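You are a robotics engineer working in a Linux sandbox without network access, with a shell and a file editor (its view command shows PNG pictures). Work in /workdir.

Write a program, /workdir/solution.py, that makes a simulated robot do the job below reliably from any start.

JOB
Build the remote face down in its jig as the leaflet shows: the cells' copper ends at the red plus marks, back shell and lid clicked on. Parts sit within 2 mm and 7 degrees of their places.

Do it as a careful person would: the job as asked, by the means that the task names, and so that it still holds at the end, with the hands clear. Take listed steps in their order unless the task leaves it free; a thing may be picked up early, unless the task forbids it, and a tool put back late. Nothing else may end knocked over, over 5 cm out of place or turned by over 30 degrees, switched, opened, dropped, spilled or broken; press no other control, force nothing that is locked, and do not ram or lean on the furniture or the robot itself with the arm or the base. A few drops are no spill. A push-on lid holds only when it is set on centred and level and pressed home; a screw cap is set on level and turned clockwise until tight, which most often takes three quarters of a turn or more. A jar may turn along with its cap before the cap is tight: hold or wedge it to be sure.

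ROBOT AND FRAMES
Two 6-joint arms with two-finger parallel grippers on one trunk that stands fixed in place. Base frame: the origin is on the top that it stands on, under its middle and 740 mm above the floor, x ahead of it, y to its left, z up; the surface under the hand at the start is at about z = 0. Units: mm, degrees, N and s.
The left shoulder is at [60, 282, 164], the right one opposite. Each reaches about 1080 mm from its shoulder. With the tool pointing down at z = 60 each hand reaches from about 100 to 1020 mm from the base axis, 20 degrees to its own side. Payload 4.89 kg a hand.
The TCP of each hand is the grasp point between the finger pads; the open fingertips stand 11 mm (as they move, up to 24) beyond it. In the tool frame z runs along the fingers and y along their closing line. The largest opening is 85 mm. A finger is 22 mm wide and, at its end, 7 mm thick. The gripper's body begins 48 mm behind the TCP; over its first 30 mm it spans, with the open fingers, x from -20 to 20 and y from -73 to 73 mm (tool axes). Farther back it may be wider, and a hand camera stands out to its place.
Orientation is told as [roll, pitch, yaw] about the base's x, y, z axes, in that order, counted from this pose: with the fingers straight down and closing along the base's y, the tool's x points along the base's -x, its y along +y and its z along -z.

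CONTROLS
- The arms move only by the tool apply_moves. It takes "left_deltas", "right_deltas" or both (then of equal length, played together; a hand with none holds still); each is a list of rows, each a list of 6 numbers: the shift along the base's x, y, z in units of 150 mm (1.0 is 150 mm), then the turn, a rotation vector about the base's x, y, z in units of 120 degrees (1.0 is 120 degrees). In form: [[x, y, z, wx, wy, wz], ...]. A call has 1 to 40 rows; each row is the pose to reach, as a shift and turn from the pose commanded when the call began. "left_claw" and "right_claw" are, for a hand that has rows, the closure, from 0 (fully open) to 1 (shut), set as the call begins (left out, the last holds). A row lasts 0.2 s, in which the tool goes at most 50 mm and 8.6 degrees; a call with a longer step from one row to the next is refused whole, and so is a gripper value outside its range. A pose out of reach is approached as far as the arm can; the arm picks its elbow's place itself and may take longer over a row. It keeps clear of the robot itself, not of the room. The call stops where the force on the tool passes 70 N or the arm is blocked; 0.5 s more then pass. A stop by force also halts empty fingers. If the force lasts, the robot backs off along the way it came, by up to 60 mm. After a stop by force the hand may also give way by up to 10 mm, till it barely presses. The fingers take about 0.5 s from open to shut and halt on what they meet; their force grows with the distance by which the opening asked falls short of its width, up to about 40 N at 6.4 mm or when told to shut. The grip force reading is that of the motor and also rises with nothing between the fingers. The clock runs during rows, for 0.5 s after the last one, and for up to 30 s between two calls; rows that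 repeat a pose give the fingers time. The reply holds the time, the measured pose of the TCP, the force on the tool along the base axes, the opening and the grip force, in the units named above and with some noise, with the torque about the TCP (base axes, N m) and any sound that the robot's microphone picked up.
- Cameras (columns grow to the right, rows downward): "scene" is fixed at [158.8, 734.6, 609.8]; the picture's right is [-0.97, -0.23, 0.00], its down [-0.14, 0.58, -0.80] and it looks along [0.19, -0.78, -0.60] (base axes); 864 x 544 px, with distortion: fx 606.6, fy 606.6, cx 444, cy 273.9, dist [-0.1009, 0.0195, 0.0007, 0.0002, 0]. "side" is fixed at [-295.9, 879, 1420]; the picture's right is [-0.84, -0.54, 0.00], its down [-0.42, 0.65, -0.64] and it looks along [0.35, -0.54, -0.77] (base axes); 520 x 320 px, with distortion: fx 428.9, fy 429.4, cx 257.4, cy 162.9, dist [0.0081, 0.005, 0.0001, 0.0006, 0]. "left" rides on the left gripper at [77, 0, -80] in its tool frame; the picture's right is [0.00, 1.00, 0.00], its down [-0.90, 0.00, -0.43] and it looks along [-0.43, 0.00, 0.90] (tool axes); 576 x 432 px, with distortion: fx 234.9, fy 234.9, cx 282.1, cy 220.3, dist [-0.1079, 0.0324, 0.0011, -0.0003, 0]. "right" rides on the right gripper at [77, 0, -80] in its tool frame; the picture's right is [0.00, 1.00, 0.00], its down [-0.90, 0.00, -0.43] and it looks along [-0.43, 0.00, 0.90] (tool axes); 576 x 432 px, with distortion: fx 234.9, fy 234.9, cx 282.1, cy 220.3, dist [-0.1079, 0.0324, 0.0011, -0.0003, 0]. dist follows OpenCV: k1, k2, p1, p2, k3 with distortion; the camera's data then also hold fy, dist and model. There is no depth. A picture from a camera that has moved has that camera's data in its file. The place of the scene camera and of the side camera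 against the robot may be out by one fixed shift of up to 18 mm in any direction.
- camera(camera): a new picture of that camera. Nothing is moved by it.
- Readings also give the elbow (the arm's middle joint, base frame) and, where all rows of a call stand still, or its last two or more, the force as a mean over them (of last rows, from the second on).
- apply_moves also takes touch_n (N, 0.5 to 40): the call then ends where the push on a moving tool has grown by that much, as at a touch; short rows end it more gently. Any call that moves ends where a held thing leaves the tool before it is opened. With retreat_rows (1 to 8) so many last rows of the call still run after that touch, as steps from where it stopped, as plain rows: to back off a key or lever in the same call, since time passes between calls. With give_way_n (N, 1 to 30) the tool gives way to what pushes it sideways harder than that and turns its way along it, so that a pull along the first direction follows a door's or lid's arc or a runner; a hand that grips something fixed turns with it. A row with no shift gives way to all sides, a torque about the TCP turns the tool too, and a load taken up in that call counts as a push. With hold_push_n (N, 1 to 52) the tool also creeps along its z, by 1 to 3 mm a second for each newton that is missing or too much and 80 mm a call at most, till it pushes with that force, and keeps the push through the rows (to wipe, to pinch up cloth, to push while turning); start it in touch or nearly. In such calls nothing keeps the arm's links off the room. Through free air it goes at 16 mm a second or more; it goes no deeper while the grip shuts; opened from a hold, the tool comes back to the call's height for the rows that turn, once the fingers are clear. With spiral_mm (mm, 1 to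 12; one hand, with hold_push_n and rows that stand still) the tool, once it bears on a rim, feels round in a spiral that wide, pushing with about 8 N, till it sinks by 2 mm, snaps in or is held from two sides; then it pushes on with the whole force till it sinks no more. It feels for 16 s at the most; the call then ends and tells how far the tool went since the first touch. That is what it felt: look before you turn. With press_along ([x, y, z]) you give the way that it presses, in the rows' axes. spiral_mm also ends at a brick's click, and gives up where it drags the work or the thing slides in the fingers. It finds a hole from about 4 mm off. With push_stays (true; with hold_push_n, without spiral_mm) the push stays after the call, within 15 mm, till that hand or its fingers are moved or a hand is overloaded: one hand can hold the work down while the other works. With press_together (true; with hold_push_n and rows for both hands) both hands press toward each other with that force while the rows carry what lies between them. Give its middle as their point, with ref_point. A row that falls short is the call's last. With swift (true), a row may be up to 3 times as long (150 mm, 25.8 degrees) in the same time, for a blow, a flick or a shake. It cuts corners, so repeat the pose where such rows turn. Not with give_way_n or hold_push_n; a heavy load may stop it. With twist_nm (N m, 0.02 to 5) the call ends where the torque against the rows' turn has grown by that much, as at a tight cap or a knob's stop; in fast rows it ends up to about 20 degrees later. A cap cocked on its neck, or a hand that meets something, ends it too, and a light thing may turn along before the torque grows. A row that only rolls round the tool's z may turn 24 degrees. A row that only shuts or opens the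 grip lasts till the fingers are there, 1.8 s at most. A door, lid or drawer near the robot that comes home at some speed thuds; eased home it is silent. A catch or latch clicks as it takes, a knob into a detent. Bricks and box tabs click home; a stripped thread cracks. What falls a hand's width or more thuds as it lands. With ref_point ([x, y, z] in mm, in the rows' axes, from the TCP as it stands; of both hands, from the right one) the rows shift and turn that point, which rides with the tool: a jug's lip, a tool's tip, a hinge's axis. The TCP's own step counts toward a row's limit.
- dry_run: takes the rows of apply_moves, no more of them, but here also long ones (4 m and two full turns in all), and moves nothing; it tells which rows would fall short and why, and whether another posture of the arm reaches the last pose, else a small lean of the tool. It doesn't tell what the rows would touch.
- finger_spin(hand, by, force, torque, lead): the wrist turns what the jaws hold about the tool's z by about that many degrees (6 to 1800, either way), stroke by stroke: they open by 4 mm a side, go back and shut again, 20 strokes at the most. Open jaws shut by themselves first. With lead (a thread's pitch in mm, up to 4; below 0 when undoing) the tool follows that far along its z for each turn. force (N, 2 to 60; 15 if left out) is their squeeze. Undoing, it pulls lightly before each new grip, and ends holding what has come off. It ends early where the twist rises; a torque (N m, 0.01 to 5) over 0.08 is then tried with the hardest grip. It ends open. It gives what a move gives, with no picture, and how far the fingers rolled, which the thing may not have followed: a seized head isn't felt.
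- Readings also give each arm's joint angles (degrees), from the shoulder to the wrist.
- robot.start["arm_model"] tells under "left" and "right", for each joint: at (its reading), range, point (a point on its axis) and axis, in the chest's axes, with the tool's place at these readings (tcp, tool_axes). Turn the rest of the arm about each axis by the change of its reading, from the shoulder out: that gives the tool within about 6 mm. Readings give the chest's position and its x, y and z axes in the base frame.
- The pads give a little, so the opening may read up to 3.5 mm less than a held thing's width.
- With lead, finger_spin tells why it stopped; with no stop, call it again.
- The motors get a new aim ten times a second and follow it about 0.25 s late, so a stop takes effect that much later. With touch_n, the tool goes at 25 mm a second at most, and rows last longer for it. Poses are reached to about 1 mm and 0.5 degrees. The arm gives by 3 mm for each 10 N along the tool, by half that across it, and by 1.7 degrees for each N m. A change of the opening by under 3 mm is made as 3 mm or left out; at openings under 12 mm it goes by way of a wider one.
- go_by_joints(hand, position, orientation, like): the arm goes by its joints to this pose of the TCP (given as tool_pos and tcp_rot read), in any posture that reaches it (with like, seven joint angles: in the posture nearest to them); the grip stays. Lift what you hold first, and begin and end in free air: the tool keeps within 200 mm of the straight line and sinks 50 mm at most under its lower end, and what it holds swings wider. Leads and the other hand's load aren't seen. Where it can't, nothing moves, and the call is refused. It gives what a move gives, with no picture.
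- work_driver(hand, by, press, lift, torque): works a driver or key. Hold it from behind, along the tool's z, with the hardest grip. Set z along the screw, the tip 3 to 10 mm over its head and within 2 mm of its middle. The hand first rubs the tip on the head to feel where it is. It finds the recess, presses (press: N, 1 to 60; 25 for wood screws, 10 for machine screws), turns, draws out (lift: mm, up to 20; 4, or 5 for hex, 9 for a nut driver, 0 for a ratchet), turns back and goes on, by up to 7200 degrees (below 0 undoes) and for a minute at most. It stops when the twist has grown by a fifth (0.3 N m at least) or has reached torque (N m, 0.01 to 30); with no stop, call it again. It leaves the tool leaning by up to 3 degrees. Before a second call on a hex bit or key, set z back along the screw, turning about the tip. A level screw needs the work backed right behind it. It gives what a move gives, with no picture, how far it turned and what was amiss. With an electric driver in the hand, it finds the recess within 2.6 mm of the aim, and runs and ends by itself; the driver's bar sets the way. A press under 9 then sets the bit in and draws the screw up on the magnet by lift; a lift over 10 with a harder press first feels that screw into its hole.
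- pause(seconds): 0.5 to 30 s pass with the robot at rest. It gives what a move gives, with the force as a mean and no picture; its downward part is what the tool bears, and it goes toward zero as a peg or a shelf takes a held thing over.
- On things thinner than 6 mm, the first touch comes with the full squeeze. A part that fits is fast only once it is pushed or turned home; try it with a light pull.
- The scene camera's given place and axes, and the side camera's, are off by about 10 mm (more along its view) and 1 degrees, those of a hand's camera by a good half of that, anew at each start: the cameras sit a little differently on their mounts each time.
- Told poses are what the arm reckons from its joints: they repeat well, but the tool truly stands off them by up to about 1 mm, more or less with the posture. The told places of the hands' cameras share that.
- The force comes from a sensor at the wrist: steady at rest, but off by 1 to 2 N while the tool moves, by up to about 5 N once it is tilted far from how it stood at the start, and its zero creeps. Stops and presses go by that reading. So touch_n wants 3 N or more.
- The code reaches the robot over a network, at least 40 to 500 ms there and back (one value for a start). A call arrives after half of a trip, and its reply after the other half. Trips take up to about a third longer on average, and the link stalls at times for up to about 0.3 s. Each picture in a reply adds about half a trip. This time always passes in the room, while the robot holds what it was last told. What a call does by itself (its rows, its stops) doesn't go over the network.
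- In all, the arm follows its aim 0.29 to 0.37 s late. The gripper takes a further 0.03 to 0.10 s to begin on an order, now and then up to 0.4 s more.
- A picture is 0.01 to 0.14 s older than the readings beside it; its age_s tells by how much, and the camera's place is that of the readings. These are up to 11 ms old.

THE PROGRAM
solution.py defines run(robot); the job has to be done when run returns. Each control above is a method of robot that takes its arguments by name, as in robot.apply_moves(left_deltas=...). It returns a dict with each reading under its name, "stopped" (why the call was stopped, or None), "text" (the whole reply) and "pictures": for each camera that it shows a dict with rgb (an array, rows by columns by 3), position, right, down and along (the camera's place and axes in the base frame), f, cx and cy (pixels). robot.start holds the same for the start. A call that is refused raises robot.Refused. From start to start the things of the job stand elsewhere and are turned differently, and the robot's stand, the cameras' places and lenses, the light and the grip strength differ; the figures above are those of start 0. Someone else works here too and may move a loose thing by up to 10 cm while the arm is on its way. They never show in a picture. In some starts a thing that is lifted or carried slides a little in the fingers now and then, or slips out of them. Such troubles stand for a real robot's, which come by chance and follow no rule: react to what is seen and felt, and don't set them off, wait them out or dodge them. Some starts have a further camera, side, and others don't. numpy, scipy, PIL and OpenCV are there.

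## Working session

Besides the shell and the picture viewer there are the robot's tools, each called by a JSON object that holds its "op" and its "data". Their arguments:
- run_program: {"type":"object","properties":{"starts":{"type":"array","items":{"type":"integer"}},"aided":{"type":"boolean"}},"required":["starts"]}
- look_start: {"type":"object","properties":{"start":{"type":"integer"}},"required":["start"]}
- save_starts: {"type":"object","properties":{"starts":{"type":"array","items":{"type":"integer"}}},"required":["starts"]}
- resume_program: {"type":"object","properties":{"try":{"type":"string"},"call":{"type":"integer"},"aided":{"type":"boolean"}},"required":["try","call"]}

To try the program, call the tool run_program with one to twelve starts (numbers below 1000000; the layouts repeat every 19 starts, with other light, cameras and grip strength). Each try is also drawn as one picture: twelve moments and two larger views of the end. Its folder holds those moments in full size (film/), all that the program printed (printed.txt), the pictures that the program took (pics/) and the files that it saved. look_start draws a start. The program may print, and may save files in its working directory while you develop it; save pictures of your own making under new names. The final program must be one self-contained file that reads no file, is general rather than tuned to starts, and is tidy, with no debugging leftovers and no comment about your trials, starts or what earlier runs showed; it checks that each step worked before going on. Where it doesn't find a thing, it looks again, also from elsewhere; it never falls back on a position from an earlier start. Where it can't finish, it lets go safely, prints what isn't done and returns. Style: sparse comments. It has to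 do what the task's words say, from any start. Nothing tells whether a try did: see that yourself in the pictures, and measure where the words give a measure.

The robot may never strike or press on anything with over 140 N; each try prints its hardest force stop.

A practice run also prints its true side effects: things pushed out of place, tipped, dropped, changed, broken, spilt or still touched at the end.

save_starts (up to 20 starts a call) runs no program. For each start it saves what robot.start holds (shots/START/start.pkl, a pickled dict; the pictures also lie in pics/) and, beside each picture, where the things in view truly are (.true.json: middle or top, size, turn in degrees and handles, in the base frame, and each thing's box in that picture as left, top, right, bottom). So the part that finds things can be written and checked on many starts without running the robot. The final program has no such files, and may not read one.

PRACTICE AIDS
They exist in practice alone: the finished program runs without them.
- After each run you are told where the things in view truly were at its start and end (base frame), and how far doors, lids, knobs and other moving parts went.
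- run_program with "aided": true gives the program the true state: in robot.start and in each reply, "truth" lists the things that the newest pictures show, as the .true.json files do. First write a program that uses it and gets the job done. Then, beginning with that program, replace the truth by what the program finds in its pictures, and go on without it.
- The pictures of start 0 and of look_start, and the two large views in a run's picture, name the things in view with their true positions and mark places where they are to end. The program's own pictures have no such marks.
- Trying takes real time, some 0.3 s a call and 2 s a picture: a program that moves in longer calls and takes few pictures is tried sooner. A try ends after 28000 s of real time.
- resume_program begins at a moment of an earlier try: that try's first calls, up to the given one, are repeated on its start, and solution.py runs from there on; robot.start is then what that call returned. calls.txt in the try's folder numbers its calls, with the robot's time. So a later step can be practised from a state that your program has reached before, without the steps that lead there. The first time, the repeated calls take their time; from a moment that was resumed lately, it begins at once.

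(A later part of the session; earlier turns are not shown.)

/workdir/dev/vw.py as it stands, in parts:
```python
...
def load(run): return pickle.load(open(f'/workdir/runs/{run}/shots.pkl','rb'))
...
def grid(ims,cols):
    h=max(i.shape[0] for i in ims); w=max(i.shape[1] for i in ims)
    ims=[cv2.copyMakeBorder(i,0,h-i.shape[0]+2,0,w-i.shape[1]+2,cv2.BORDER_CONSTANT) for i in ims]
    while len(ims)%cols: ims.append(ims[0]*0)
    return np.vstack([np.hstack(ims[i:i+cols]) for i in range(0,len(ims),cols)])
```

```bash
cd /workdir && cat src/p5_task.py dev/aid.py dev/dv.py dev/res.py dev/t8.py
```

```text
# ---------------------------------------------------------------- the job

def note(*words):
    pass


class Grip:
    """Where the fingertips take a part: along x, at a height, closing along y (yaw 0) or x (yaw 90)."""

    def __init__(self, x, tip_z, yaw, width, squeeze=7.0):
        self.x, self.tip_z, self.yaw, self.width, self.squeeze = x, tip_z, yaw, width, squeeze

    def tool(self, flip=0):
        return tool_at(self.x, 0, self.tip_z + tip_reach(self.width), self.yaw + flip)


class Step:
    """A part's place in the jig, the height at which it meets its guides, and how it is pressed home."""

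    def __init__(self, model, seat, grip, entry, let_go, press):
        self.model, self.seat, self.grip = model, seat, grip
        self.entry, self.let_go, self.press = entry, let_go, press


STEPS = [
    Step(DISPLAY, pose(45, 0, 11), Grip(0, 0.0, 0, 34, 4), 3.0, 5.0, 5),
    Step(BUTTON, pose(9, 0, 11), Grip(-4, -0.6, 0, 28, 4), 4.0, 0.8, 5),
    Step(MAT, pose(-31.2, 0, 11), Grip(0, -1.0, 0, 38, 4), 3.0, 6.0, 5),
    Step(WINDOW, pose(74, 0, 11), Grip(0, 6.0, 90, 4.6), 5.0, 0.0, 5),
    Step(BOARD, pose(-1, 0, 16.1), Grip(3, 3.2, 0, 12), 3.9, 0.0, 5),
    Step(BACK, pose(0, 0, 16), Grip(5, 5.0, 0, 50.4), 6.5, 0.0, 40),
    Step(PLATE, pose(-68.05, 0, 21), Grip(0, 6.2, 90, 3), 5.7, 0.0, 8),
    Step(CELL, pose(-44, 9.5, 26.25), Grip(0, -1.7, 0, 10.5), 9.5, 0.0, 8),
    Step(CELL, pose(-44, -9.5, 26.25, 180), Grip(0, -1.7, 0, 10.5), 9.5, 2.8, 8),
    Step(LID, pose(-46.4, 0, 24.3), Grip(0, 3.0, 0, 50.2), 4.0, 0.0, 40),
]


class Job:
    def __init__(self, robot):
        self.link = Link(robot)
        self.room = Room()
        self.left, self.right = (Hand(self.link, self.room, name) for name in ('left', 'right'))
        self.left.other, self.right.other = self.right, self.left
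        self.hand = None
        self.jig = {}
        self.placed = []

    def use(self, hand):
        if hand is not self.hand:
            hand.other.travel(hand.other.rest, FULL_OPENING)
            self.hand = hand

    def look(self, tag):
        return self.hand.look()

    def survey(self):
        for hand in (self.left, self.right):
            hand.move(shifted(hand.tool, z=max(0.0, 340 - hand.tool[2, 3])), 40)
            hand.move(tool_at(380, 250 * hand.side, 340), 40)
        for hand in (self.left, self.right):
            self.use(hand)
            hand.travel(hand.looking_at(np.array([320, 260 * hand.side, 0]), 350))
            self.see_room(self.look('high'))
            self.calibrate(self.find(JIG))
            for y in (80, 330):
                hand.travel(hand.looking_at(np.array([310, y * hand.side, 0]), 230))
                self.look('low')

    def calibrate(self, jig):
        hand, views = self.hand, []
        for yaw, lean, distance in ((0, CAMERA_LEAN, 175), (-70, 0, 165), (70, 0, 165)):
            hand.travel(hand.looking_at(jig[:3, 3], distance, yaw, lean))
            views.append(self.look('calib'))
        self.jig[hand], quality = fit_mount(hand, views, [self.jig_in(view, jig) for view in views])
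        note('calib', hand.name, self.jig[hand], quality, untwist(inv(NOMINAL_MOUNT) @ hand.mount))

    def choose(self, step, T):
        """A hand, its pose on the part and the way round that the part goes in."""
        options = []
        for hand in (self.hand, self.hand.other):
            for flip in (0, 180):
                for turn in (0, 180)[:1 + step.model.symmetric]:
                    grip, seat = step.grip.tool(flip), step.seat @ pose(yaw=turn)
                    take, put = T @ grip, self.jig[hand] @ seat @ grip
                    room = min(hand.clearance(shifted(U, z=z), step.grip.width + 14, hand.other.rest) for U in (take, put) for z in (0, 40))
                    if room > 0:
                        cost = (200 * (hand is not self.hand) + 20 * max(0, 15 - room) + 2 * turn_between(T, self.jig[hand] @ seat) * step.model.symmetric
                                + abs(hand.wrist_turn(take)) + abs(hand.wrist_turn(put)))
                        options.append((cost, len(options), hand, grip, seat, take, put))
        for _, _, hand, grip, seat, take, put in sorted(options):
            self.use(hand)
            if hand.reaches(shifted(take, z=40), take, shifted(take, z=40), shifted(put, z=40), put):
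                return grip, seat
        raise Stuck('no hand reaches it')

    def pick(self, step, T):
        model, width = step.model, step.grip.width
        grip, seat = self.choose(step, T)
        hand = self.hand
        above = hand.raised(T @ grip)
        asides = [pose(*above[:3, 3]) @ pose(yaw=a) @ pose(*-above[:3, 3]) @ above for a in (70, -70, 40, -40, 0)]
        aside = next(U for U in asides if hand.clearance(U, FULL_OPENING) > 3 or U is asides[-1])
        hand.travel(aside, FULL_OPENING)
        views = [self.look('aside')]
        now = self.near(model, T, views)
        if norm(now[:3, 3] - T[:3, 3]) > 10:
            note('moved', now)
            return self.pick(step, now)
        T, _ = fit_edges(model, now, views, [3, 3, 1, 2, 2, 5])
        hover = model.high[2] - step.grip.tip_z + 9
        hand.travel(shifted(T @ grip, z=hover), width + 16)
        views.append(self.look('hover'))
        T, quality = fit_edges(model, T, views, [3, 3, 2, 2, 2, 5])
        note('part', T, quality)
        if tilt_of(T) < 3 or model is CELL:
            T = levelled(T)
        hand.move(shifted(T @ grip, z=hover - 6))
        if hand.feel(T @ grip, 5, opening=width + 6):
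            note('touched on the way down', hand.tool[2, 3] - (T @ grip)[2, 3])
        hand.grip(max(0.0, width - step.grip.squeeze))
        held = inv(hand.tool) @ T
        note('grip', untwist(inv(T @ grip) @ hand.tool), hand.opening, hand.read('finger_force'), hand.read('ft_force'))
        self.look('gripped')
        hand.load = model, held
        hand.move(hand.raised(hand.tool), 8)
        self.watch_load(self.look('lifted'))
        return seat

    def watch_load(self, view):
        model, held = self.hand.load
        to_part = abs(held[:3, :3].T)
        spread = np.r_[to_part @ [1, 0.5, 0.5], to_part @ [0.7, 2, 1.5]]
        T, quality = fit_edges(model, view.tool @ held, [view], spread)
        self.hand.load = model, inv(view.tool) @ T
        note('held', untwist(inv(held) @ self.hand.load[1]), quality, self.hand.opening)

    def see_jig(self, views):
        hand = self.hand
        screens = [(s.model, self.jig[hand] @ s.seat) for s in self.placed]
        if hand.load:
            screens.append((hand.load[0], hand.tool @ hand.load[1]))
        model, at = next(((s.model, s.seat) for s in self.placed if s.model is BACK), (JIG, pose()))
        T, quality = fit_edges(model, self.jig[hand] @ at, views, [0.7, 0.7, 0.3, 0.1, 0.1, 0.3],
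                               [s for s in screens if s[0] is not model], (3, 2, 1.5))
        note('jig', untwist(inv(self.jig[hand]) @ T @ inv(at)), quality)
        return T @ inv(at)

    def put(self, step, seat):
        hand, model = self.hand, step.model

        def tool(jig, height):
            return shifted(jig @ seat, z=height) @ inv(hand.load[1])
        hand.travel(tool(self.jig[hand], max(step.entry, step.let_go) + 6))
        view = self.look('over')
        self.watch_load(view)
        jig = self.see_jig([view])
        hand.settle(tool(jig, max(step.entry, step.let_go) + 2))
        touched = hand.feel(tool(jig, step.let_go - 0.7 * (step.let_go == 0)), 5, 1.5)
        note('down', touched, untwist(inv(jig @ seat) @ hand.tool @ hand.load[1]), hand.read('ft_force'))
        self.look('down')
        hand.grip(step.grip.width + 3.5)
        hand.load = None
        hand.move(shifted(hand.tool, z=12), 5)
        self.inspect(step, seat, 'released')
        top = apply(jig @ seat, [step.grip.x, 0, model.high[2]])
        yaw = split_turn(hand.tool)[0]
        hand.move(tool_at(*top + [0, 0, tip_reach(0) + 8], yaw), opening=0)
        touched = hand.feel(tool_at(*top + [0, 0, tip_reach(0) - 3 - 0.4 * step.press], yaw), step.press, 2)
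        note('press', touched, hand.tool[2, 3] - tip_reach(0) - top[2], hand.read('ft_force'))
        hand.move(shifted(hand.tool, z=10))
        self.inspect(step, seat, 'pressed')

    def inspect(self, step, seat, tag):
        hand = self.hand
        hand.move(hand.raised(hand.tool), opening=FULL_OPENING)
        view = self.look(tag)
        screens = [(s.model, self.jig[hand] @ s.seat) for s in self.placed] + [(JIG, self.jig[hand])]
        T, quality = fit_edges(step.model, self.jig[hand] @ seat, [view], [1, 1, 1, 2, 2, 2], screens)
        note(tag, untwist(inv(self.jig[hand] @ seat) @ T), quality)

    def run(self):
        self.survey()
        self.build()

    def build(self):
        for step in STEPS[len(self.placed):]:
            note('==', step.model.name)
            self.put(step, self.pick(step, self.find(step.model)))
            self.placed.append(step)
        self.hand.travel(self.hand.rest)


def run(robot):
    Job(robot).run()


# ======== DEV ========
import pickle, traceback
np.set_printoptions(precision=2, suppress=True, linewidth=170)
LOG = open('log.txt', 'a', buffering=1)
def fmt(w):
    if isinstance(w, np.ndarray) and w.shape == (4, 4):
        e = Rotation.from_matrix(w[:3, :3]).as_euler('xyz', degrees=True)
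        return f'<{w[0,3]:.1f} {w[1,3]:.1f} {w[2,3]:.1f} r{e[0]:.1f} p{e[1]:.1f} y{e[2]:.1f}>'
    if isinstance(w, float): return f'{w:.2f}'
    return str(w)
import time
T0 = time.time()
def note(*w): print(f'[{NOW[0]}]', *map(fmt, w), *([f'(wall {time.time() - T0:.0f}s, {time.time() % 10000:.0f})'] if w[0] == '==' else []), file=LOG)
NOW = [0]; TIMES = open('times.txt', 'a', buffering=1)
_call = Link.call
def call(self, control, **a):
    t = time.time(); t0 = self.readings['time']; r = _call(self, control, **a); NOW[0] += 1; print(NOW[0], control, 'touch_n' in a, round(self.readings['time'] - t0, 1), round(time.time() - t, 1), file=TIMES)
    if r.get('stopped') and 'touch_n' not in a: note('STOP', r['stopped'])
    for k in r:
        if 'sound' in k and r[k]: note('SOUND', k, r[k])
    for l in r.get('text', '').splitlines():
        if l.split(':')[0] not in r and not l.startswith('stopped') and control == 'apply_moves': note('TEXT', l)
    return r
Link.call = call
TRUE = {'front shell': 'front shell', 'display': 'display', 'key mat': 'key mat', 'power button': 'orange power button', 'red window': 'red window', 'circuit board': 'circuit board',
        'back shell': 'back shell', 'contact plate': 'contact plate', 'cell': 'small black cell', 'battery lid': 'battery lid', 'leaflet': 'leaflet'}
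class Aided(Job):
    def __init__(s, robot):
        super().__init__(robot); s.shots = []; s.known = {}; s.learn()
    def learn(s):
        new = {}
        for t in s.link.readings['truth']: new.setdefault(t['name'], []).append(t)
        for k, v in new.items():
            if 'cell' in k and len(v) < 2: v = v + [t for t in s.known.get(k, []) if norm(np.array(t['centre']) - v[0]['centre']) > 5 and not s.hand.load]
            s.known[k] = v
    def look(s, tag):
        v = s.hand.look(); s.learn()
        s.shots.append(dict(picture=v.picture, name=s.hand.name, tool=v.tool, opening=v.opening, tag=tag, truth=s.link.readings['truth'], call=NOW[0], step=len(s.placed),
                            load=s.hand.load and s.hand.load[1]))
        return v
    def poses(s, model):
        return [pose(*t['centre'], t['yaw']) @ pose(*-model.middle) for t in s.known[TRUE[model.name]]]
    def find(s, model):
        if model is JIG: t = s.known['front shell'][0]; return pose(*t['centre'][:2], 0, t['yaw'])
        return max(s.poses(model), key=lambda T: norm(T[:2, 3] - s.jig[s.hand][:2, 3]))
    def near(s, model, T, views):
        return min(s.poses(model), key=lambda U: norm(U[:2, 3] - T[:2, 3]))
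    def see_room(s, view):
        j = s.find(JIG); t = s.known['leaflet'][0]
        s.room.right, s.room.front, s.room.leaflet = j[1, 3] - 610, j[0, 3] + 472, pose(*t['centre'][:2], 0, t['yaw'])
    def jig_in(s, view, jig):
        best = []
        rng = np.random.default_rng(0)
        b = view.rgb + 10; navy = np.clip((np.log(b[..., 2] / b[..., 0]) - .3) * 3, 0, 1) * np.clip((np.log(b[..., 2] / b[..., 1]) - .1) * 5, 0, 1)
        x = np.zeros(6)
        for sp in (10, 7, 4, 2, 1, .5):
            X = x + rng.normal(size=(1500, 6)) * sp * np.array([1, 1, 1, .1, .1, .15]); X[0] = x; T = jig @ twist(X); sc = 0
            for c, w, P in JIG.probes[:2]:
                q = view.project(np.einsum('kij,nj->kni', T[:, :3, :3], P[0]) + T[:, None, :3, 3]).astype(np.float32)
                sc = sc + w * cv2.remap(cv2.GaussianBlur(navy, (0, 0), 2 + sp * .3), q[..., 0], q[..., 1], cv2.INTER_LINEAR).mean(1)
            x = X[sc.argmax()]
        T, q = fit_edges(JIG, jig @ twist(x), [view], [5, 5, 5, 2, 2, 2], reaches=(6, 5, 4, 3, 2, 1.5)); note('jig_in', T, q)
        return T
def run(robot):
    job = Aided(robot)
    try:
        if 'RESUME' in globals():
            R = RESUME; NOW[0] = R['call']
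            for h in (job.left, job.right): h.mount = np.array(R['mounts'][h.name]); job.jig[h] = np.array(R['jig'][h.name])
            job.hand = min((job.left, job.right), key=lambda h: h.tool[2, 3]); job.placed = STEPS[:R['placed']]
            for t in R['known']:
                if t['name'] not in job.known or t['name'] == 'small black cell' and len(job.known[t['name']]) < 2: job.known.setdefault(t['name'], []).append(t)
            job.see_room(None)
            globals().get('experiment', lambda j: j.build())(job)
        else: job.run()
        note('==', 'end')
    except Exception: traceback.print_exc(file=LOG); print(traceback.format_exc()[-300:])
    pickle.dump(dict(shots=job.shots, mounts={h.name: h.mount for h in (job.left, job.right)}, jig={h.name: T for h, T in job.jig.items()}), open('shots.pkl', 'wb'))
"""offline helpers on top of src"""
import sys,pickle,os
sys.path.insert(0,'/workdir/dev')
for f in ('p1_geometry','p2_models','p3_vision','p4_motion'):
    exec(compile(open(f'/workdir/src/{f}.py').read(),f,'exec'))
from vw import grid
np.set_printoptions(precision=2,suppress=True,linewidth=170)
class FakeHand:
    def __init__(s,name,mount=None): s.name=name; s.mount=NOMINAL_MOUNT.copy() if mount is None else mount
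def oldview(s,hands):
    h=hands[s['cam']]; r=s['read']; ro,pi,ya=r[s['cam']+'_tcp_rot']
    h.tool=pose(*r[s['cam']+'_tool_pos'],ya,pi,ro)@DOWN; h.opening=r[s['cam']+'_gripper_width']
    v=View(s,h); v.tag=s['tag']; return v
def overlay(v,items,half=None,size=420,label='',centre=None,edges=True):
    m,T=items[0]; c=v.project(apply(T,m.middle if centre is None else centre))
    if half is None: half=int(np.abs(v.project(apply(T,m.corners()))-c).max()*1.15+8)
    k=size/(2*half); M=np.array([[k,0,size/2-k*c[0]],[0,k,size*.4-k*c[1]]])
    im=cv2.warpAffine(v.rgb[:,:,::-1],M,(size,int(size*.8)),flags=cv2.INTER_CUBIC)
    im=np.clip(im*235/max(np.percentile(im,99.5),40),0,255).astype(np.uint8).copy()
    for m,T in items if edges else ():
        if not len(m.edges): continue
        f=v.find_edges(m,T,1.5)
        for q,w in zip(v.project(apply(T,f[0])),f[3]):
            x,y=np.round(q*k+M[:,2]).astype(int); cv2.circle(im,(x,y),1,(0,255,255) if w>.3 else (255,0,255),-1)
    im=np.ascontiguousarray(im[::-1,::-1]); cv2.putText(im,label,(3,14),0,0.45,(255,255,255),2);cv2.putText(im,label,(3,14),0,0.45,(0,0,0),1)
    return im
def desc(T):
    e=Rotation.from_matrix(T[:3,:3]).as_euler('xyz',degrees=True); return f'{T[0,3]:.2f} {T[1,3]:.2f} {T[2,3]:.2f} r{e[0]:.1f} p{e[1]:.1f} y{e[2]:.1f}'
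def loadrun(run):
    D=pickle.load(open(f'/workdir/runs/{run}/shots.pkl','rb')); H={n:FakeHand(n,m) for n,m in D['mounts'].items()}; V=[]
    for s in D['shots']:
        h=H[s['name']]; h.tool=s['tool']; h.opening=s['opening']; v=View(s['picture'],h); v.tag=s['tag']; v.s=s; v.step=s['step']; V.append(v)
    return V,D
def truth(v,name): return [t for t in v.s.get('truth',[]) if name in t['name']]
"""res.py RUN CALL PLACED > appended to solution.py"""
import sys,pickle
run,call,placed=sys.argv[1],int(sys.argv[2]),int(sys.argv[3])
D=pickle.load(open(f'/workdir/runs/{run}/shots.pkl','rb')); K={}
for s in D['shots']:
    if s['call']<=call or not K:
        new={}
        for t in s.get('truth',[]): new.setdefault(t['name'],[]).append({k:t[k] for k in('name','centre','yaw')})
        for k,v in new.items():
            if len(v)>=len(K.get(k,[])): K[k]=v
print('RESUME =',dict(call=call,placed=placed,mounts={k:v.tolist() for k,v in D['mounts'].items()},jig={k:v.tolist() for k,v in D['jig'].items()},known=[t for v in K.values() for t in v]))
from dv import *
exec(open('../src/p5_task.py').read())
import json,glob,time
for k in range(19):
    st=pickle.load(open(f'../shots/{k}/start.pkl','rb'))
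    class R: start=st
    job=Job(R); D={}
    for f in glob.glob(f'../shots/{k}/pics/*.true.json'):
        for x in json.load(open(f))['things']: D[(x['name'],tuple(x['centre']))]=x
    g=lambda n:[x for (a,_),x in D.items() if n in a]
    if not g('front shell'): print(k,'no jig in view'); continue
    j=g('front shell')[0]['centre']; l=g('leaflet')[0]; J=pose(*j[:2],0,-90)
    out=[]
    for h in (job.left,job.right):
        T=h.looking_at(np.array([320,260*h.side,0]),350); out.append(round(h.clearance(T,85,h.other.rest)))
        out.append(round(h.clearance(h.rest,85,h.other.rest)))
    job.room.right,job.room.front,job.room.leaflet=j[1]-610,j[0]+472,pose(*l['centre'][:2],0,l['yaw'])
    for h in (job.left,job.right):
        out.append([round(max(-99,h.clearance(h.looking_at(J[:3,3],d,yaw,lean),85,h.other.rest))) for yaw,lean,d in ((0,CAMERA_LEAN,175),(-70,0,165),(70,0,165))]+[round(max(-99,h.clearance(h.looking_at(np.array([310,y*h.side,0]),230),85,h.other.rest))) for y in (80,330)])
    s=''
    for step,n in zip(STEPS,('display','button','mat','window','circuit','back','plate','cell',None,'lid')):
        for t in g(n) if n else ():
            T=pose(*t['centre'],t['yaw'])@pose(*-step.model.middle)
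            r=[max(min(h.clearance(U@step.grip.tool(f),step.grip.width+14,h.other.rest) for U in (T,J@step.seat)) for f in (0,180)) for h in (job.left,job.right)]
            if max(r)<25: s+=f' {n}:{max(-99,r[0]):.0f}/{max(-99,r[1]):.0f}'
    print(k,out,s)
```

```bash
cd /workdir && ls runs runs/011_start0 runs/011_start0/pics | head -80 && cat runs/011_start0/log.txt | cut -c1-220 && tail -30 runs/011_start0/calls.txt && cat runs/011_start0/printed.txt | head -20
```

```text
runs:
002_start10
003_start0
004_start0
005_start0
006_start0
007_start0
008_start12
008_start18
008_start3
008_start9
009_start0
009_start7
010_start0
011_start0
011_start10
011_start13
011_start7
012_start7

runs/011_start0:
calls.txt
film
film.png
log.txt
pics
printed.txt
shots.pkl
solution.py
times.txt

runs/011_start0/pics:
000_left.json
000_left.png
000_right.json
000_right.png
000_scene.json
000_scene.png
000_side.json
000_side.png
009_left.json
009_left.png
012_left.json
012_left.png
014_left.json
014_left.png
017_left.json
017_left.png
019_left.json
019_left.png
022_left.json
022_left.png
026_right.json
026_right.png
028_right.json
028_right.png
031_right.json
031_right.png
034_right.json
034_right.png
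036_right.json
036_right.png
039_right.json
039_right.png
043_right.json
043_right.png
045_right.json
045_right.png
050_right.json
050_right.png
053_right.json
053_right.png
055_right.json
055_right.png
061_right.json
061_right.png
066_right.json
066_right.png
072_right.json
072_right.png
[13] jig_in <275.0 -45.5 -5.9 r-0.3 p0.1 y-90.0> 0.57
[13] jig_in <276.9 -45.4 -6.7 r-0.3 p0.2 y-89.9> 0.80
[13] jig_in <278.7 -44.9 -6.9 r-0.3 p-0.1 y-89.8> 0.78
[13] calib left <277.7 -44.8 -0.5 r-0.1 p0.0 y-90.1> 0.72 [ 1.39  2.46 -5.69 -0.03 -0.17  0.15]
[26] jig_in <275.9 -37.4 13.1 r0.1 p0.8 y-90.1> 0.73
[26] jig_in <282.9 -35.5 10.6 r0.8 p0.1 y-89.8> 0.92
[26] jig_in <268.5 -49.1 10.9 r-0.9 p0.3 y-89.7> 0.89
[26] calib right <278.2 -44.9 0.5 r-0.1 p0.0 y-89.9> 0.82 [-5.95  2.52 12.31  0.14 -0.61 -0.16]
[30] == display (wall 153s, 1381)
[35] part <301.7 210.8 18.2 r-0.3 p-1.5 y-55.1> 0.76
[38] grip [ 0.17  0.14  0.56  0.1  -0.4   0.2 ] 34.00 19.3 [0.3 0.6 1.2]
[41] held [-0.41 -0.02 -0.34 -0.    0.16 -0.31] 0.56 34.00
[43] held [-0.35 -0.1  -0.37 -0.    0.65  0.09] 0.70 34.00
[43] jig [ 0.13  0.07 -0.31 -0.01 -0.04 -0.03] 0.89
[44] settle [-0.12  0.12  0.3 ]
[45] settle [-0.12  0.22  0.3 ]
[46] settle [ 0.18 -0.68 -0.8 ]
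[47] down False [-0.17 -0.13  5.3  -0.02 -0.11 -0.42] [ 0.  -0.2  0.3]
[52] released [ 1.05 -0.46  3.01 -0.21  1.09  0.16] 0.58
[54] press True 0.38 [0.6 0.7 1.4]
[57] pressed [ 1.2  -0.3   2.25 -0.94 -0.99  0.34] 0.68
[57] == power button (wall 266s, 1493)
[62] part <221.4 328.0 21.3 r1.1 p0.2 y-55.8> 0.87
[65] grip [-0.23  0.19  0.03  0.4   0.    0.05] 28.00 18.6 [0.  0.8 0.8]
[68] held [-0.28  0.01 -0.27 -0.03 -1.14 -0.22] 0.73 28.00
[70] held [-0.04  0.24 -0.12  0.05 -0.49  0.26] 0.79 28.00
[70] jig [ 0.03  0.04 -0.2  -0.06 -0.07 -0.02] 0.82
[71] settle [-0.56 -0.23 -0.23]
[72] settle [ 0.34 -0.03  0.87]
[73] settle [ 0.24 -0.03 -0.03]
[74] down False [ 0.01 -0.08  0.68 -0.04 -0.2  -0.12] [0.1 0.7 0.2]
[79] released [ 0.23 -0.12  0.25  0.74 -0.86 -0.33] 0.93
[81] press True 0.35 [ 0.4 -0.3  1.4]
[84] pressed [ 0.52 -0.3   0.18 -0.03 -0.77  0.01] 0.94
[84] == key mat (wall 375s, 1603)
[89] part <258.2 274.6 20.9 r0.2 p-0.3 y-55.4> 0.79
[92] grip [-0.12 -0.21  0.59  0.1   0.2   0.08] 38.00 19.2 [-0.2  0.4  0.8]
[95] held [-0.5   0.34 -0.69  0.11 -0.    0.14] 0.71 38.00
[97] held [-0.23 -0.06 -0.3  -0.01  0.35 -0.14] 0.74 38.00
[97] jig [-0.09 -0.12 -0.05  0.   -0.08  0.05] 0.84
[98] settle [0.16 0.26 0.62]
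[99] settle [ 0.16 -0.64 -0.48]
[100] settle [0.06 0.46 0.52]
[101] down False [-0.13 -0.76  5.42 -0.03  0.18  0.3 ] [0.3 0.5 0. ]
[106] released [ 0.52  0.12  0.62 -0.1  -1.34  0.38] 0.82
[108] press True -0.18 [0.7 0.9 1. ]
[111] pressed [ 0.33  0.11  0.54  0.3  -1.23  0.26] 0.81
[111] == red window (wall 507s, 1734)
[116] part <440.5 87.4 1.0 r-0.0 p-0.9 y-93.9> 0.73
[119] grip [-0.61  0.23  0.36 -0.3   0.   -0.15] 4.50 36.9 [-0.2 -0.2  0.5]
[122] held [-0.12  0.42  0.12  0.13  0.14  0.61] 0.66 4.50
[124] held [ 0.01 -0.08  0.03 -0.09  0.32 -0.38] 0.57 4.50
[124] jig [-0.17 -0.36  0.58  0.05  0.15  0.05] 0.87
[125] settle [ 0.56 -0.31 -0.75]
[126] settle [-0.84  0.49  0.15]
[127] settle [ 0.46 -0.01  0.45]
[128] down False [ 0.38 -0.15 -0.15  0.17 -0.13  0.3 ] [-1.2 -0.6  4.5]
[133] released [ 0.36 -0.51 -0.11  0.54  0.52 -1.92] 0.49
[135] press True -0.37 [ 0.6  0.3 -0.1]
[138] pressed [-0.2  -0.33 -0.38  0.03  1.97  0.32] 0.66
[138] == circuit board (wall 658s, 1885)
[143] part <344.9 280.5 17.7 r-0.0 p-0.2 y-55.4> 0.77
[146] grip [-0.17 -0.15  0.29 -0.    0.2   0.42] 12.00 28.9 [-0.1  0.6  0.7]
[149] held [-0.29  0.23  0.01 -0.22  0.05 -0.05] 0.70 12.00
[151] held [ 0.26  0.05  0.26 -0.43 -0.18  0.14] 0.58 12.00
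[151] jig [ 0.1   0.08  0.2  -0.03 -0.03  0.04] 0.81
[152] settle [ 0.03  0.42 -0.06]
[153] settle [-0.07  0.52  0.04]
[154] settle [ 0.23 -0.38 -0.36]
[155] down False [ 0.25 -0.06 -0.06 -0.44  0.05 -0.35] [-1.   0.2  0.9]
[160] released [ 0.4   0.05  0.17  0.39 -0.07 -0.46] 0.83
[162] press True -0.04 [0.3 1.  0.9]
[165] pressed [ 0.66  0.13  0.73  0.22  1.93 -0.37] 0.71
[165] == back shell (wall 801s, 2029)
[170] part <288.6 -298.3 11.9 r-0.1 p0.3 y-83.2> 0.74
[173] grip [-0.34  0.22 -0.49  0.1  -0.   -0.37] 50.50 39.2 [ 0.1 -0.1  0.8]
[176] held [ 0.11 -0.25  0.42 -0.43  0.09  0.15] 0.83 50.50
[178] held [ 0.03 -0.01  0.06 -0.07 -0.07  0.01] 0.84 50.50
[178] jig [ 0.17 -0.27 -0.   -0.01  0.    0.22] 0.77
[179] settle [-0.47  0.31 -0.03]
[180] settle [ 0.63  0.31 -0.03]
[181] settle [-0.37  0.11 -0.03]
[182] down True [ 0.71  0.23  1.38 -0.01  0.17 -0.16] [0.4 0.5 1.7]
[187] released [ 0.73 -0.38  1.23 -0.47  0.26  0.02] 0.76
[189] press True 0.26 [-0.1  0.4  3.8]
[192] pressed [ 0.49 -0.03  0.51  0.28  0.88 -0.05] 0.65
[192] == contact plate (wall 982s, 2210)
[197] part <140.2 -91.3 -0.0 r0.3 p1.5 y159.0> 0.64
[200] grip [ 0.06 -0.14  0.21 -0.3  -0.2  -0.08] 2.80 34.5 [0.6 0.  0. ]
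[203] held [ 0.21 -0.13  0.02  0.24 -0.21 -0.5 ] 0.62 2.80
[205] held [ 0.03 -0.04 -0.02  0.08 -0.28  0.08] 0.58 2.80
[205] jig [ 0.33  0.03 -0.2   0.04  0.01  0.22] 0.75
[206] settle [0.2  0.05 0.38]
[207] settle [ 0.2  -0.05  0.28]
[208] settle [ 0.1   0.35 -0.82]
[209] down False [ 0.07  0.7  -0.02  0.18 -0.24 -0.15] [0.5 0.2 0.2]
[214] released [ 0.29 -0.09  0.1  -0.04  0.21  0.36] 0.51
[216] press True -0.51 [-0.4  0.5  1.8]
[219] pressed [ 0.14 -0.31  0.18  0.33  0.1   0.34] 0.54
[219] == cell (wall 1136s, 2363)
[225] part <226.0 -416.4 18.2 r0.1 p2.1 y-85.8> 0.49
[228] grip [-0.38  0.29 -0.12  0.1  -0.2  -0.38] 10.00 19.4 [ 0.5 -0.4  0.8]
[231] held [ 0.32  0.22 -0.14  0.    1.85 -0.35] 0.66 10.00
[233] held [ 0.05 -0.25 -0.1  -0.01  0.17  0.7 ] 0.66 10.00
[233] jig [-0.66 -0.26  0.03 -0.   -0.01  0.13] 0.49
[234] settle [ 0.   -1.08 -0.05]
[235] settle [ 0.8   0.12 -0.05]
[236] settle [-0.5  -0.18 -0.35]
[237] down False [-0.15  0.09 -0.05 -0.3  -0.18  0.42] [ 0.1 -1.   1.6]
[242] released [-0.49  0.05 -1.11 -0.    0.49 -1.34] 0.54
[244] press True -0.44 [ 0.2 -0.3  1.6]
[247] pressed [-0.54  0.23 -0.87  0.02  0.56 -0.88] 0.51
[247] == cell (wall 1345s, 2572)
[252] part <216.4 -332.1 16.8 r-0.1 p-0.7 y-82.9> 0.57
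[255] grip [-0.65  0.47 -1.44  0.3  -0.1   0.08] 10.00 34.2 [0.3 1.4 5.4]
[258] held [ 1.08  0.09  0.   -0.    1.21  0.01] 0.64 10.00
[260] held [ 0.02 -0.01 -0.12 -0.01 -0.29 -0.07] 0.64 10.00
[260] jig [-0.49 -0.48  0.27  0.   -0.02 -0.04] 0.61
[261] settle [ 0.8  -0.29  0.17]
[262] settle [-0.2   0.51  0.17]
[263] settle [-0.2   0.51  0.07]
[264] down True [-0.65  0.06  6.88  0.12 -0.09  0.16] [-0.3 -0.4  1. ]
[269] released [ 0.4   0.94 -0.29  0.04 -0.69 -0.54] 0.52
[271] press True -1.00 [-0.6 -0.1  2.5]
[274] pressed [ 0.37  0.68 -0.13  0.01 -0.78 -1.52] 0.53
[274] == battery lid (wall 1485s, 2712)
[280] part <409.6 -425.3 3.5 r-0.1 p0.3 y-156.2> 0.88
[283] grip [ 0.06 -0.28  0.64 -0.2  -0.3  -0.32] 50.50 38.8 [-0.3 -0.2  1. ]
[286] held [-0.17  0.29  0.1  -0.22  0.46  0.44] 0.76 50.50
[288] held [-0.06 -0.06 -0.28 -0.02  0.29  0.29] 0.79 50.50
[288] jig [-0.25 -0.26 -0.27  0.    0.01 -0.06] 0.83
[289] settle [-0.15  0.36  0.03]
[290] settle [-0.15  0.26  0.23]
[291] settle [ 0.05 -0.54  0.13]
[292] down True [ 0.2  -0.27  1.23 -0.27  0.1  -0.05] [-0.5  0.3  1.7]
[297] released [ 0.57 -0.08  1.74  0.17  1.32 -0.22] 0.87
[299] press True 0.38 [0.  0.4 4. ]
[302] pressed [ 1.08 -0.47  1.58  0.29  0.78 -0.2 ] 0.85
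[303] == end (wall 1707s, 2935)
274 418.3 s camera
275 423.4 s apply_moves
276 423.6 s dry_run
277 430.2 s apply_moves
278 430.4 s camera
279 433.9 s apply_moves
280 434.1 s camera
281 435.6 s apply_moves
282 437.4 s apply_moves
283 439.5 s apply_moves
284 439.7 s camera
285 442.1 s apply_moves
286 442.4 s camera
287 447.8 s apply_moves
288 448.1 s camera
289 449.5 s apply_moves
290 450.8 s apply_moves
291 452.0 s apply_moves
292 454.0 s apply_moves
293 454.3 s camera
294 455.9 s apply_moves
295 457.5 s apply_moves
296 458.8 s apply_moves
297 459.0 s camera
298 460.4 s apply_moves
299 464.0 s apply_moves
300 465.3 s apply_moves
301 466.5 s apply_moves
302 466.8 s camera
303 471.6 s apply_moves
```

View /workdir/start0/pics/000_scene.png

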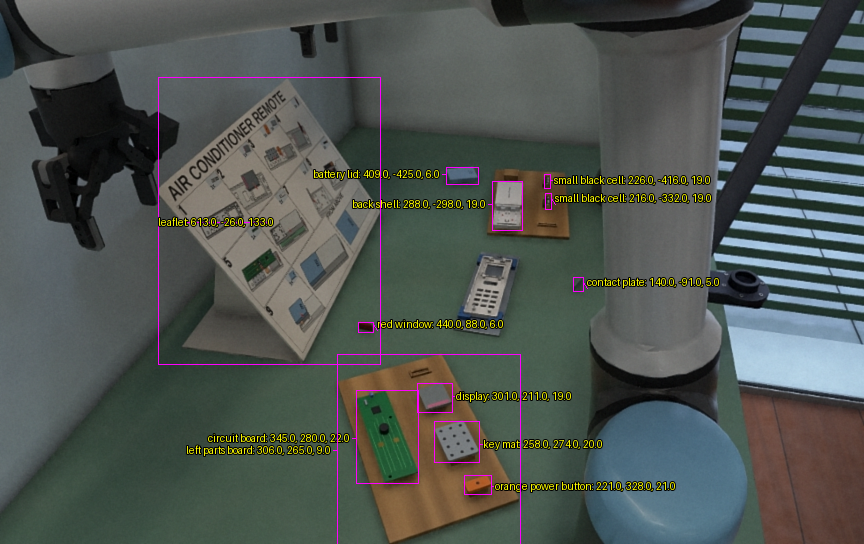

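```bash
cd /workdir && grep -n -A14 "== key mat" runs/011_start10/log.txt | cut -c1-200; tail -3 runs/011_start10/log.txt | cut -c1-400; ls runs/008_start9 runs/008_start9/pics runs/008_start12/pics; cat dev/vw.py; python - <<'E'
import json,glob
for k in (9,12,18,1):
    for f in glob.glob(f'shots/{k}/pics/*scene.true.json'):
        for t in json.load(open(f))['things']:
            if 'window' in t['name'] or 'plate' in t['name'] or 'parts board' in t['name']: print(k,t)
E
nproc; free -g | head -2
```

```text
35:[84] == key mat (wall 370s, 1597)
36-[89] part <282.8 244.0 19.8 r0.1 p-0.3 y-90.1> 0.72
37-[92] grip [-0.24 -0.34 -0.33 -0.    0.2   0.42] 38.10 23.4 [0.2 0.1 0.6]
38-[95] held [-0.48  0.4  -0.58 -0.06 -0.21 -0.54] 0.75 38.10
39-[97] held [-0.22 -0.03 -0.24  0.01  0.72 -0.  ] 0.85 38.10
40-[97] jig [-0.34 -0.    0.21 -0.01 -0.07 -0.11] 0.71
41-[98] settle [-0.3  -0.09 -0.06]
42-[99] settle [-0.4  -0.29 -0.16]
43-[100] settle [1.2  0.51 0.94]
44-Traceback (most recent call last):
45-  File "solution.py", line 946, in run
46-    else: job.run()
47-          ~~~~~~~^^
48-  File "solution.py", line 858, in run
49-    self.build()
  File "solution.py", line 660, in feel
    raise Stuck(stopped)
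<run_path>.Stuck: stopped in row 4 (right hand): the held thing left the tool; the commanded pose is now the measured one
runs/008_start12/pics:
000_left.json
000_left.png
000_right.json
000_right.png
000_scene.json
000_scene.png
000_side.json
000_side.png
006_right.json
006_right.png
008_right.json
008_right.png
011_right.json
011_right.png
013_right.json
013_right.png
016_right.json
016_right.png
018_right.json
018_right.png
021_right.json
021_right.png
028_right.json
028_right.png
032_right.json
032_right.png
036_right.json
036_right.png

runs/008_start9:
calls.txt
film
film.png
pics
printed.txt
solution.py

runs/008_start9/pics:
000_left.json
000_left.png
000_right.json
000_right.png
000_scene.json
000_scene.png
000_side.json
000_side.png
007_right.json
007_right.png
009_right.json
009_right.png
012_right.json
012_right.png
014_right.json
014_right.png
017_right.json
017_right.png
019_right.json
019_right.png
022_right.json
022_right.png
034_right.json
034_right.png
037_right.json
037_right.png
import pickle,sys,cv2,numpy as np
def load(run): return pickle.load(open(f'/workdir/runs/{run}/shots.pkl','rb'))
def show(d,scale=2,rot=True,crop=None,gain=None):
    im=d['rgb'][:,:,::-1]
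    if crop: im=im[crop[1]:crop[3],crop[0]:crop[2]]
    g=gain or 235/np.percentile(im,99.5)
    im=np.clip(im*float(g),0,255).astype(np.uint8)
    im=cv2.resize(im,None,fx=scale,fy=scale,interpolation=cv2.INTER_CUBIC)
    return np.ascontiguousarray(im[::-1,::-1]) if rot else im
def grid(ims,cols):
    h=max(i.shape[0] for i in ims); w=max(i.shape[1] for i in ims)
    ims=[cv2.copyMakeBorder(i,0,h-i.shape[0]+2,0,w-i.shape[1]+2,cv2.BORDER_CONSTANT) for i in ims]
    while len(ims)%cols: ims.append(ims[0]*0)
    return np.vstack([np.hstack(ims[i:i+cols]) for i in range(0,len(ims),cols)])
9 {'name': 'red window', 'centre': [305.0, 402.0, 2.0], 'size': [5.0, 22.0, 12.0], 'yaw': -59.0, 'tilt': 90, 'foot_top_z': [0.0, 5.0], 'box': [424, 463, 446, 477]}
9 {'name': 'contact plate', 'centre': [263.0, 117.0, 5.0], 'size': [3.0, 30.0, 10.0], 'yaw': 86.0, 'tilt': 0, 'foot_top_z': [0.0, 11.0], 'box': [442, 278, 464, 284]}
9 {'name': 'right parts board', 'centre': [287.0, -324.0, 14.0], 'size': [260.0, 150.0, 28.0], 'yaw': -69.0, 'tilt': 0, 'foot_top_z': [0.0, 28.0], 'box': [359, 68, 489, 160]}
9 {'name': 'left parts board', 'centre': [262.0, 274.0, 9.0], 'size': [250.0, 150.0, 17.0], 'yaw': -101.0, 'tilt': 0, 'foot_top_z': [0.0, 17.0], 'box': [386, 292, 528, 471]}
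12 {'name': 'red window', 'centre': [328.0, 59.0, 2.0], 'size': [5.0, 22.0, 12.0], 'yaw': 93.0, 'tilt': 90, 'foot_top_z': [0.0, 5.0], 'box': [371, 327, 386, 341]}
12 {'name': 'contact plate', 'centre': [168.0, -270.0, 5.0], 'size': [3.0, 30.0, 10.0], 'yaw': -42.0, 'tilt': 0, 'foot_top_z': [0.0, 11.0], 'box': [455, 187, 465, 200]}
12 {'name': 'right parts board', 'centre': [358.0, -348.0, 14.0], 'size': [260.0, 150.0, 28.0], 'yaw': -98.0, 'tilt': 0, 'foot_top_z': [0.0, 28.0], 'box': [296, 139, 397, 220]}
12 {'name': 'left parts board', 'centre': [265.0, 202.0, 9.0], 'size': [250.0, 150.0, 17.0], 'yaw': -100.0, 'tilt': 0, 'foot_top_z': [0.0, 17.0], 'box': [358, 335, 502, 513]}
18 {'name': 'red window', 'centre': [348.0, 177.0, 14.0], 'size': [5.0, 22.0, 12.0], 'yaw': 157.0, 'tilt': 0, 'foot_top_z': [8.0, 20.0], 'box': [353, 374, 358, 388]}
18 {'name': 'contact plate', 'centre': [254.0, -110.0, 12.0], 'size': [3.0, 30.0, 10.0], 'yaw': 38.0, 'tilt': 8, 'foot_top_z': [5.0, 19.0], 'box': [365, 256, 377, 265]}
18 {'name': 'right parts board', 'centre': [303.0, -250.0, 14.0], 'size': [260.0, 150.0, 28.0], 'yaw': -90.0, 'tilt': 0, 'foot_top_z': [0.0, 28.0], 'box': [295, 180, 382, 274]}
18 {'name': 'left parts board', 'centre': [262.0, 266.0, 9.0], 'size': [250.0, 150.0, 17.0], 'yaw': -69.0, 'tilt': 0, 'foot_top_z': [0.0, 17.0], 'box': [341, 346, 490, 489]}
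1 {'name': 'red window', 'centre': [282.0, 341.0, 14.0], 'size': [5.0, 22.0, 12.0], 'yaw': -5.0, 'tilt': 0, 'foot_top_z': [8.0, 20.0], 'box': [458, 433, 464, 447]}
1 {'name': 'contact plate', 'centre': [486.0, -363.0, 5.0], 'size': [3.0, 30.0, 10.0], 'yaw': 11.0, 'tilt': 0, 'foot_top_z': [0.0, 11.0], 'box': [261, 215, 267, 225]}
1 {'name': 'right parts board', 'centre': [273.0, -296.0, 14.0], 'size': [260.0, 150.0, 28.0], 'yaw': -100.0, 'tilt': 0, 'foot_top_z': [0.0, 28.0], 'box': [323, 176, 400, 260]}
2
               total        used        free      shared  buff/cache   available
Mem:               3           0           3           0           0           3
```

```bash
cd /workdir && cat dev/e5.py | head -60; python - <<'E'
import sys; sys.path.insert(0,'dev')
import cv2,numpy as np
from vw import grid
ims=[]
for r,n in ((9,'007'),(9,'009'),(9,'012'),(9,'014'),(12,'006'),(12,'008'),(12,'011'),(12,'013')):
    im=cv2.imread(f'runs/008_start{r}/pics/{n}_right.png').astype(np.float32)+5
    red=cv2.GaussianBlur(np.log(im[...,2]/im[...,1])-np.abs(np.log(im[...,1]/im[...,0])),(0,0),3)
    y,x=np.unravel_index(red.argmax(),red.shape)
    c=cv2.getRectSubPix(im,(90,70),(float(x),float(y)))
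    c=np.clip((c/np.percentile(c,99.5))**0.6*250,0,255).astype(np.uint8)
    ims.append(cv2.resize(c,None,fx=4,fy=4,interpolation=cv2.INTER_CUBIC)[::-1,::-1].copy())
cv2.imwrite('tmp/a.png',grid(ims,4))
E
```

```text
import pickle
def View(picture, name, tool, opening, mount): return dict(picture=picture, name=name, tool=tool, opening=opening)
def run(robot):
    link = Link(robot); H = {n: Hand(link, n) for n in ('left', 'right')}; L, R = H['left'], H['right']
    shots = []
    def shot(h, tag):
        v = h.look(); v['tag'] = tag; v['truth'] = link.readings['truth']; shots.append(v)
    def thing(name, k=0):
        T = [t for t in link.readings['truth'] if t['name'] == name]
        return T[k] if len(T) > k else None
    def park(h):
        P = h.parking_pose(); h.move(shifted(h.tool, z=max(0, 250 - h.tool[2, 3])), P, rest=0)
    for h in (L, R):
        T = h.tool; T[2, 3] = 350
        h.move(T, tool_at(380, 400 * h.side, 350), rest=0)
    park(L)
    for h, o in ((R, L), (L, R)):
        for y in (430, 140):
            h.move(h.looking_at(np.array([350., y * h.side, 0]), 340)); shot(h, 'high')
        j = thing('front shell'); c = np.array(j['centre'])
        for yaw, lean, d in ((0, CAMERA_LEAN, 170), (-70 * h.side, 0, 150), (70 * h.side, 0, 150)):
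            h.move(h.looking_at(c, d, yaw, lean), rest=2); shot(h, 'calib')
        for x, y in ((300, 150), (300, 380)):
            h.move(h.looking_at(np.array([x, y * h.side, 0.]), 220)); shot(h, 'low')
        for name, k in (('display', 0), ('key mat', 0), ('orange power button', 0), ('circuit board', 0), ('red window', 0), ('contact plate', 0), ('back shell', 0), ('small black cell', 0), ('battery lid', 0)):
            t = thing(name, k)
            if t is None: continue
            c = np.array(t['centre'])
            own = L if c[1] > 0 else R
            if not own.may_reach(tool_at(*c, own.heading(tool_at(*c)))) or norm(c[:2] - own.base) < 250: own = R if own is L else L
            if own is not h: continue
            along = name in ('red window', 'contact plate')
            for yaw in sorted((t['yaw'] + 90 * along, t['yaw'] + 90 * along + 180), key=lambda a: abs(wrap(a))):
                T = tool_at(c[0], c[1], c[2] + 60, yaw)
                if h.may_reach(T) and h.reaches(shifted(T, z=40), T): break
            else: print('no reach', name, h.name); continue
            try:
                h.move(shifted(h.tool, z=20), shifted(T, z=20), T, rest=2); shot(h, 'hover ' + name)
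                if name in ('red window', 'contact plate'):
                    U = tool_at(c[0], c[1], c[2] + 45, yaw - 60 * np.sign(h.wrist_turn(T)))
                    h.move(U, rest=2); shot(h, 'hover2 ' + name)
            except Stuck as e: print(name, e)
        if h is R: h.move(shifted(h.tool, z=60), tool_at(380, -250, 250), rest=0); park(h); L.move(tool_at(380, 400, 350), rest=0)
    pickle.dump(shots, open('shots.pkl', 'wb'))
```

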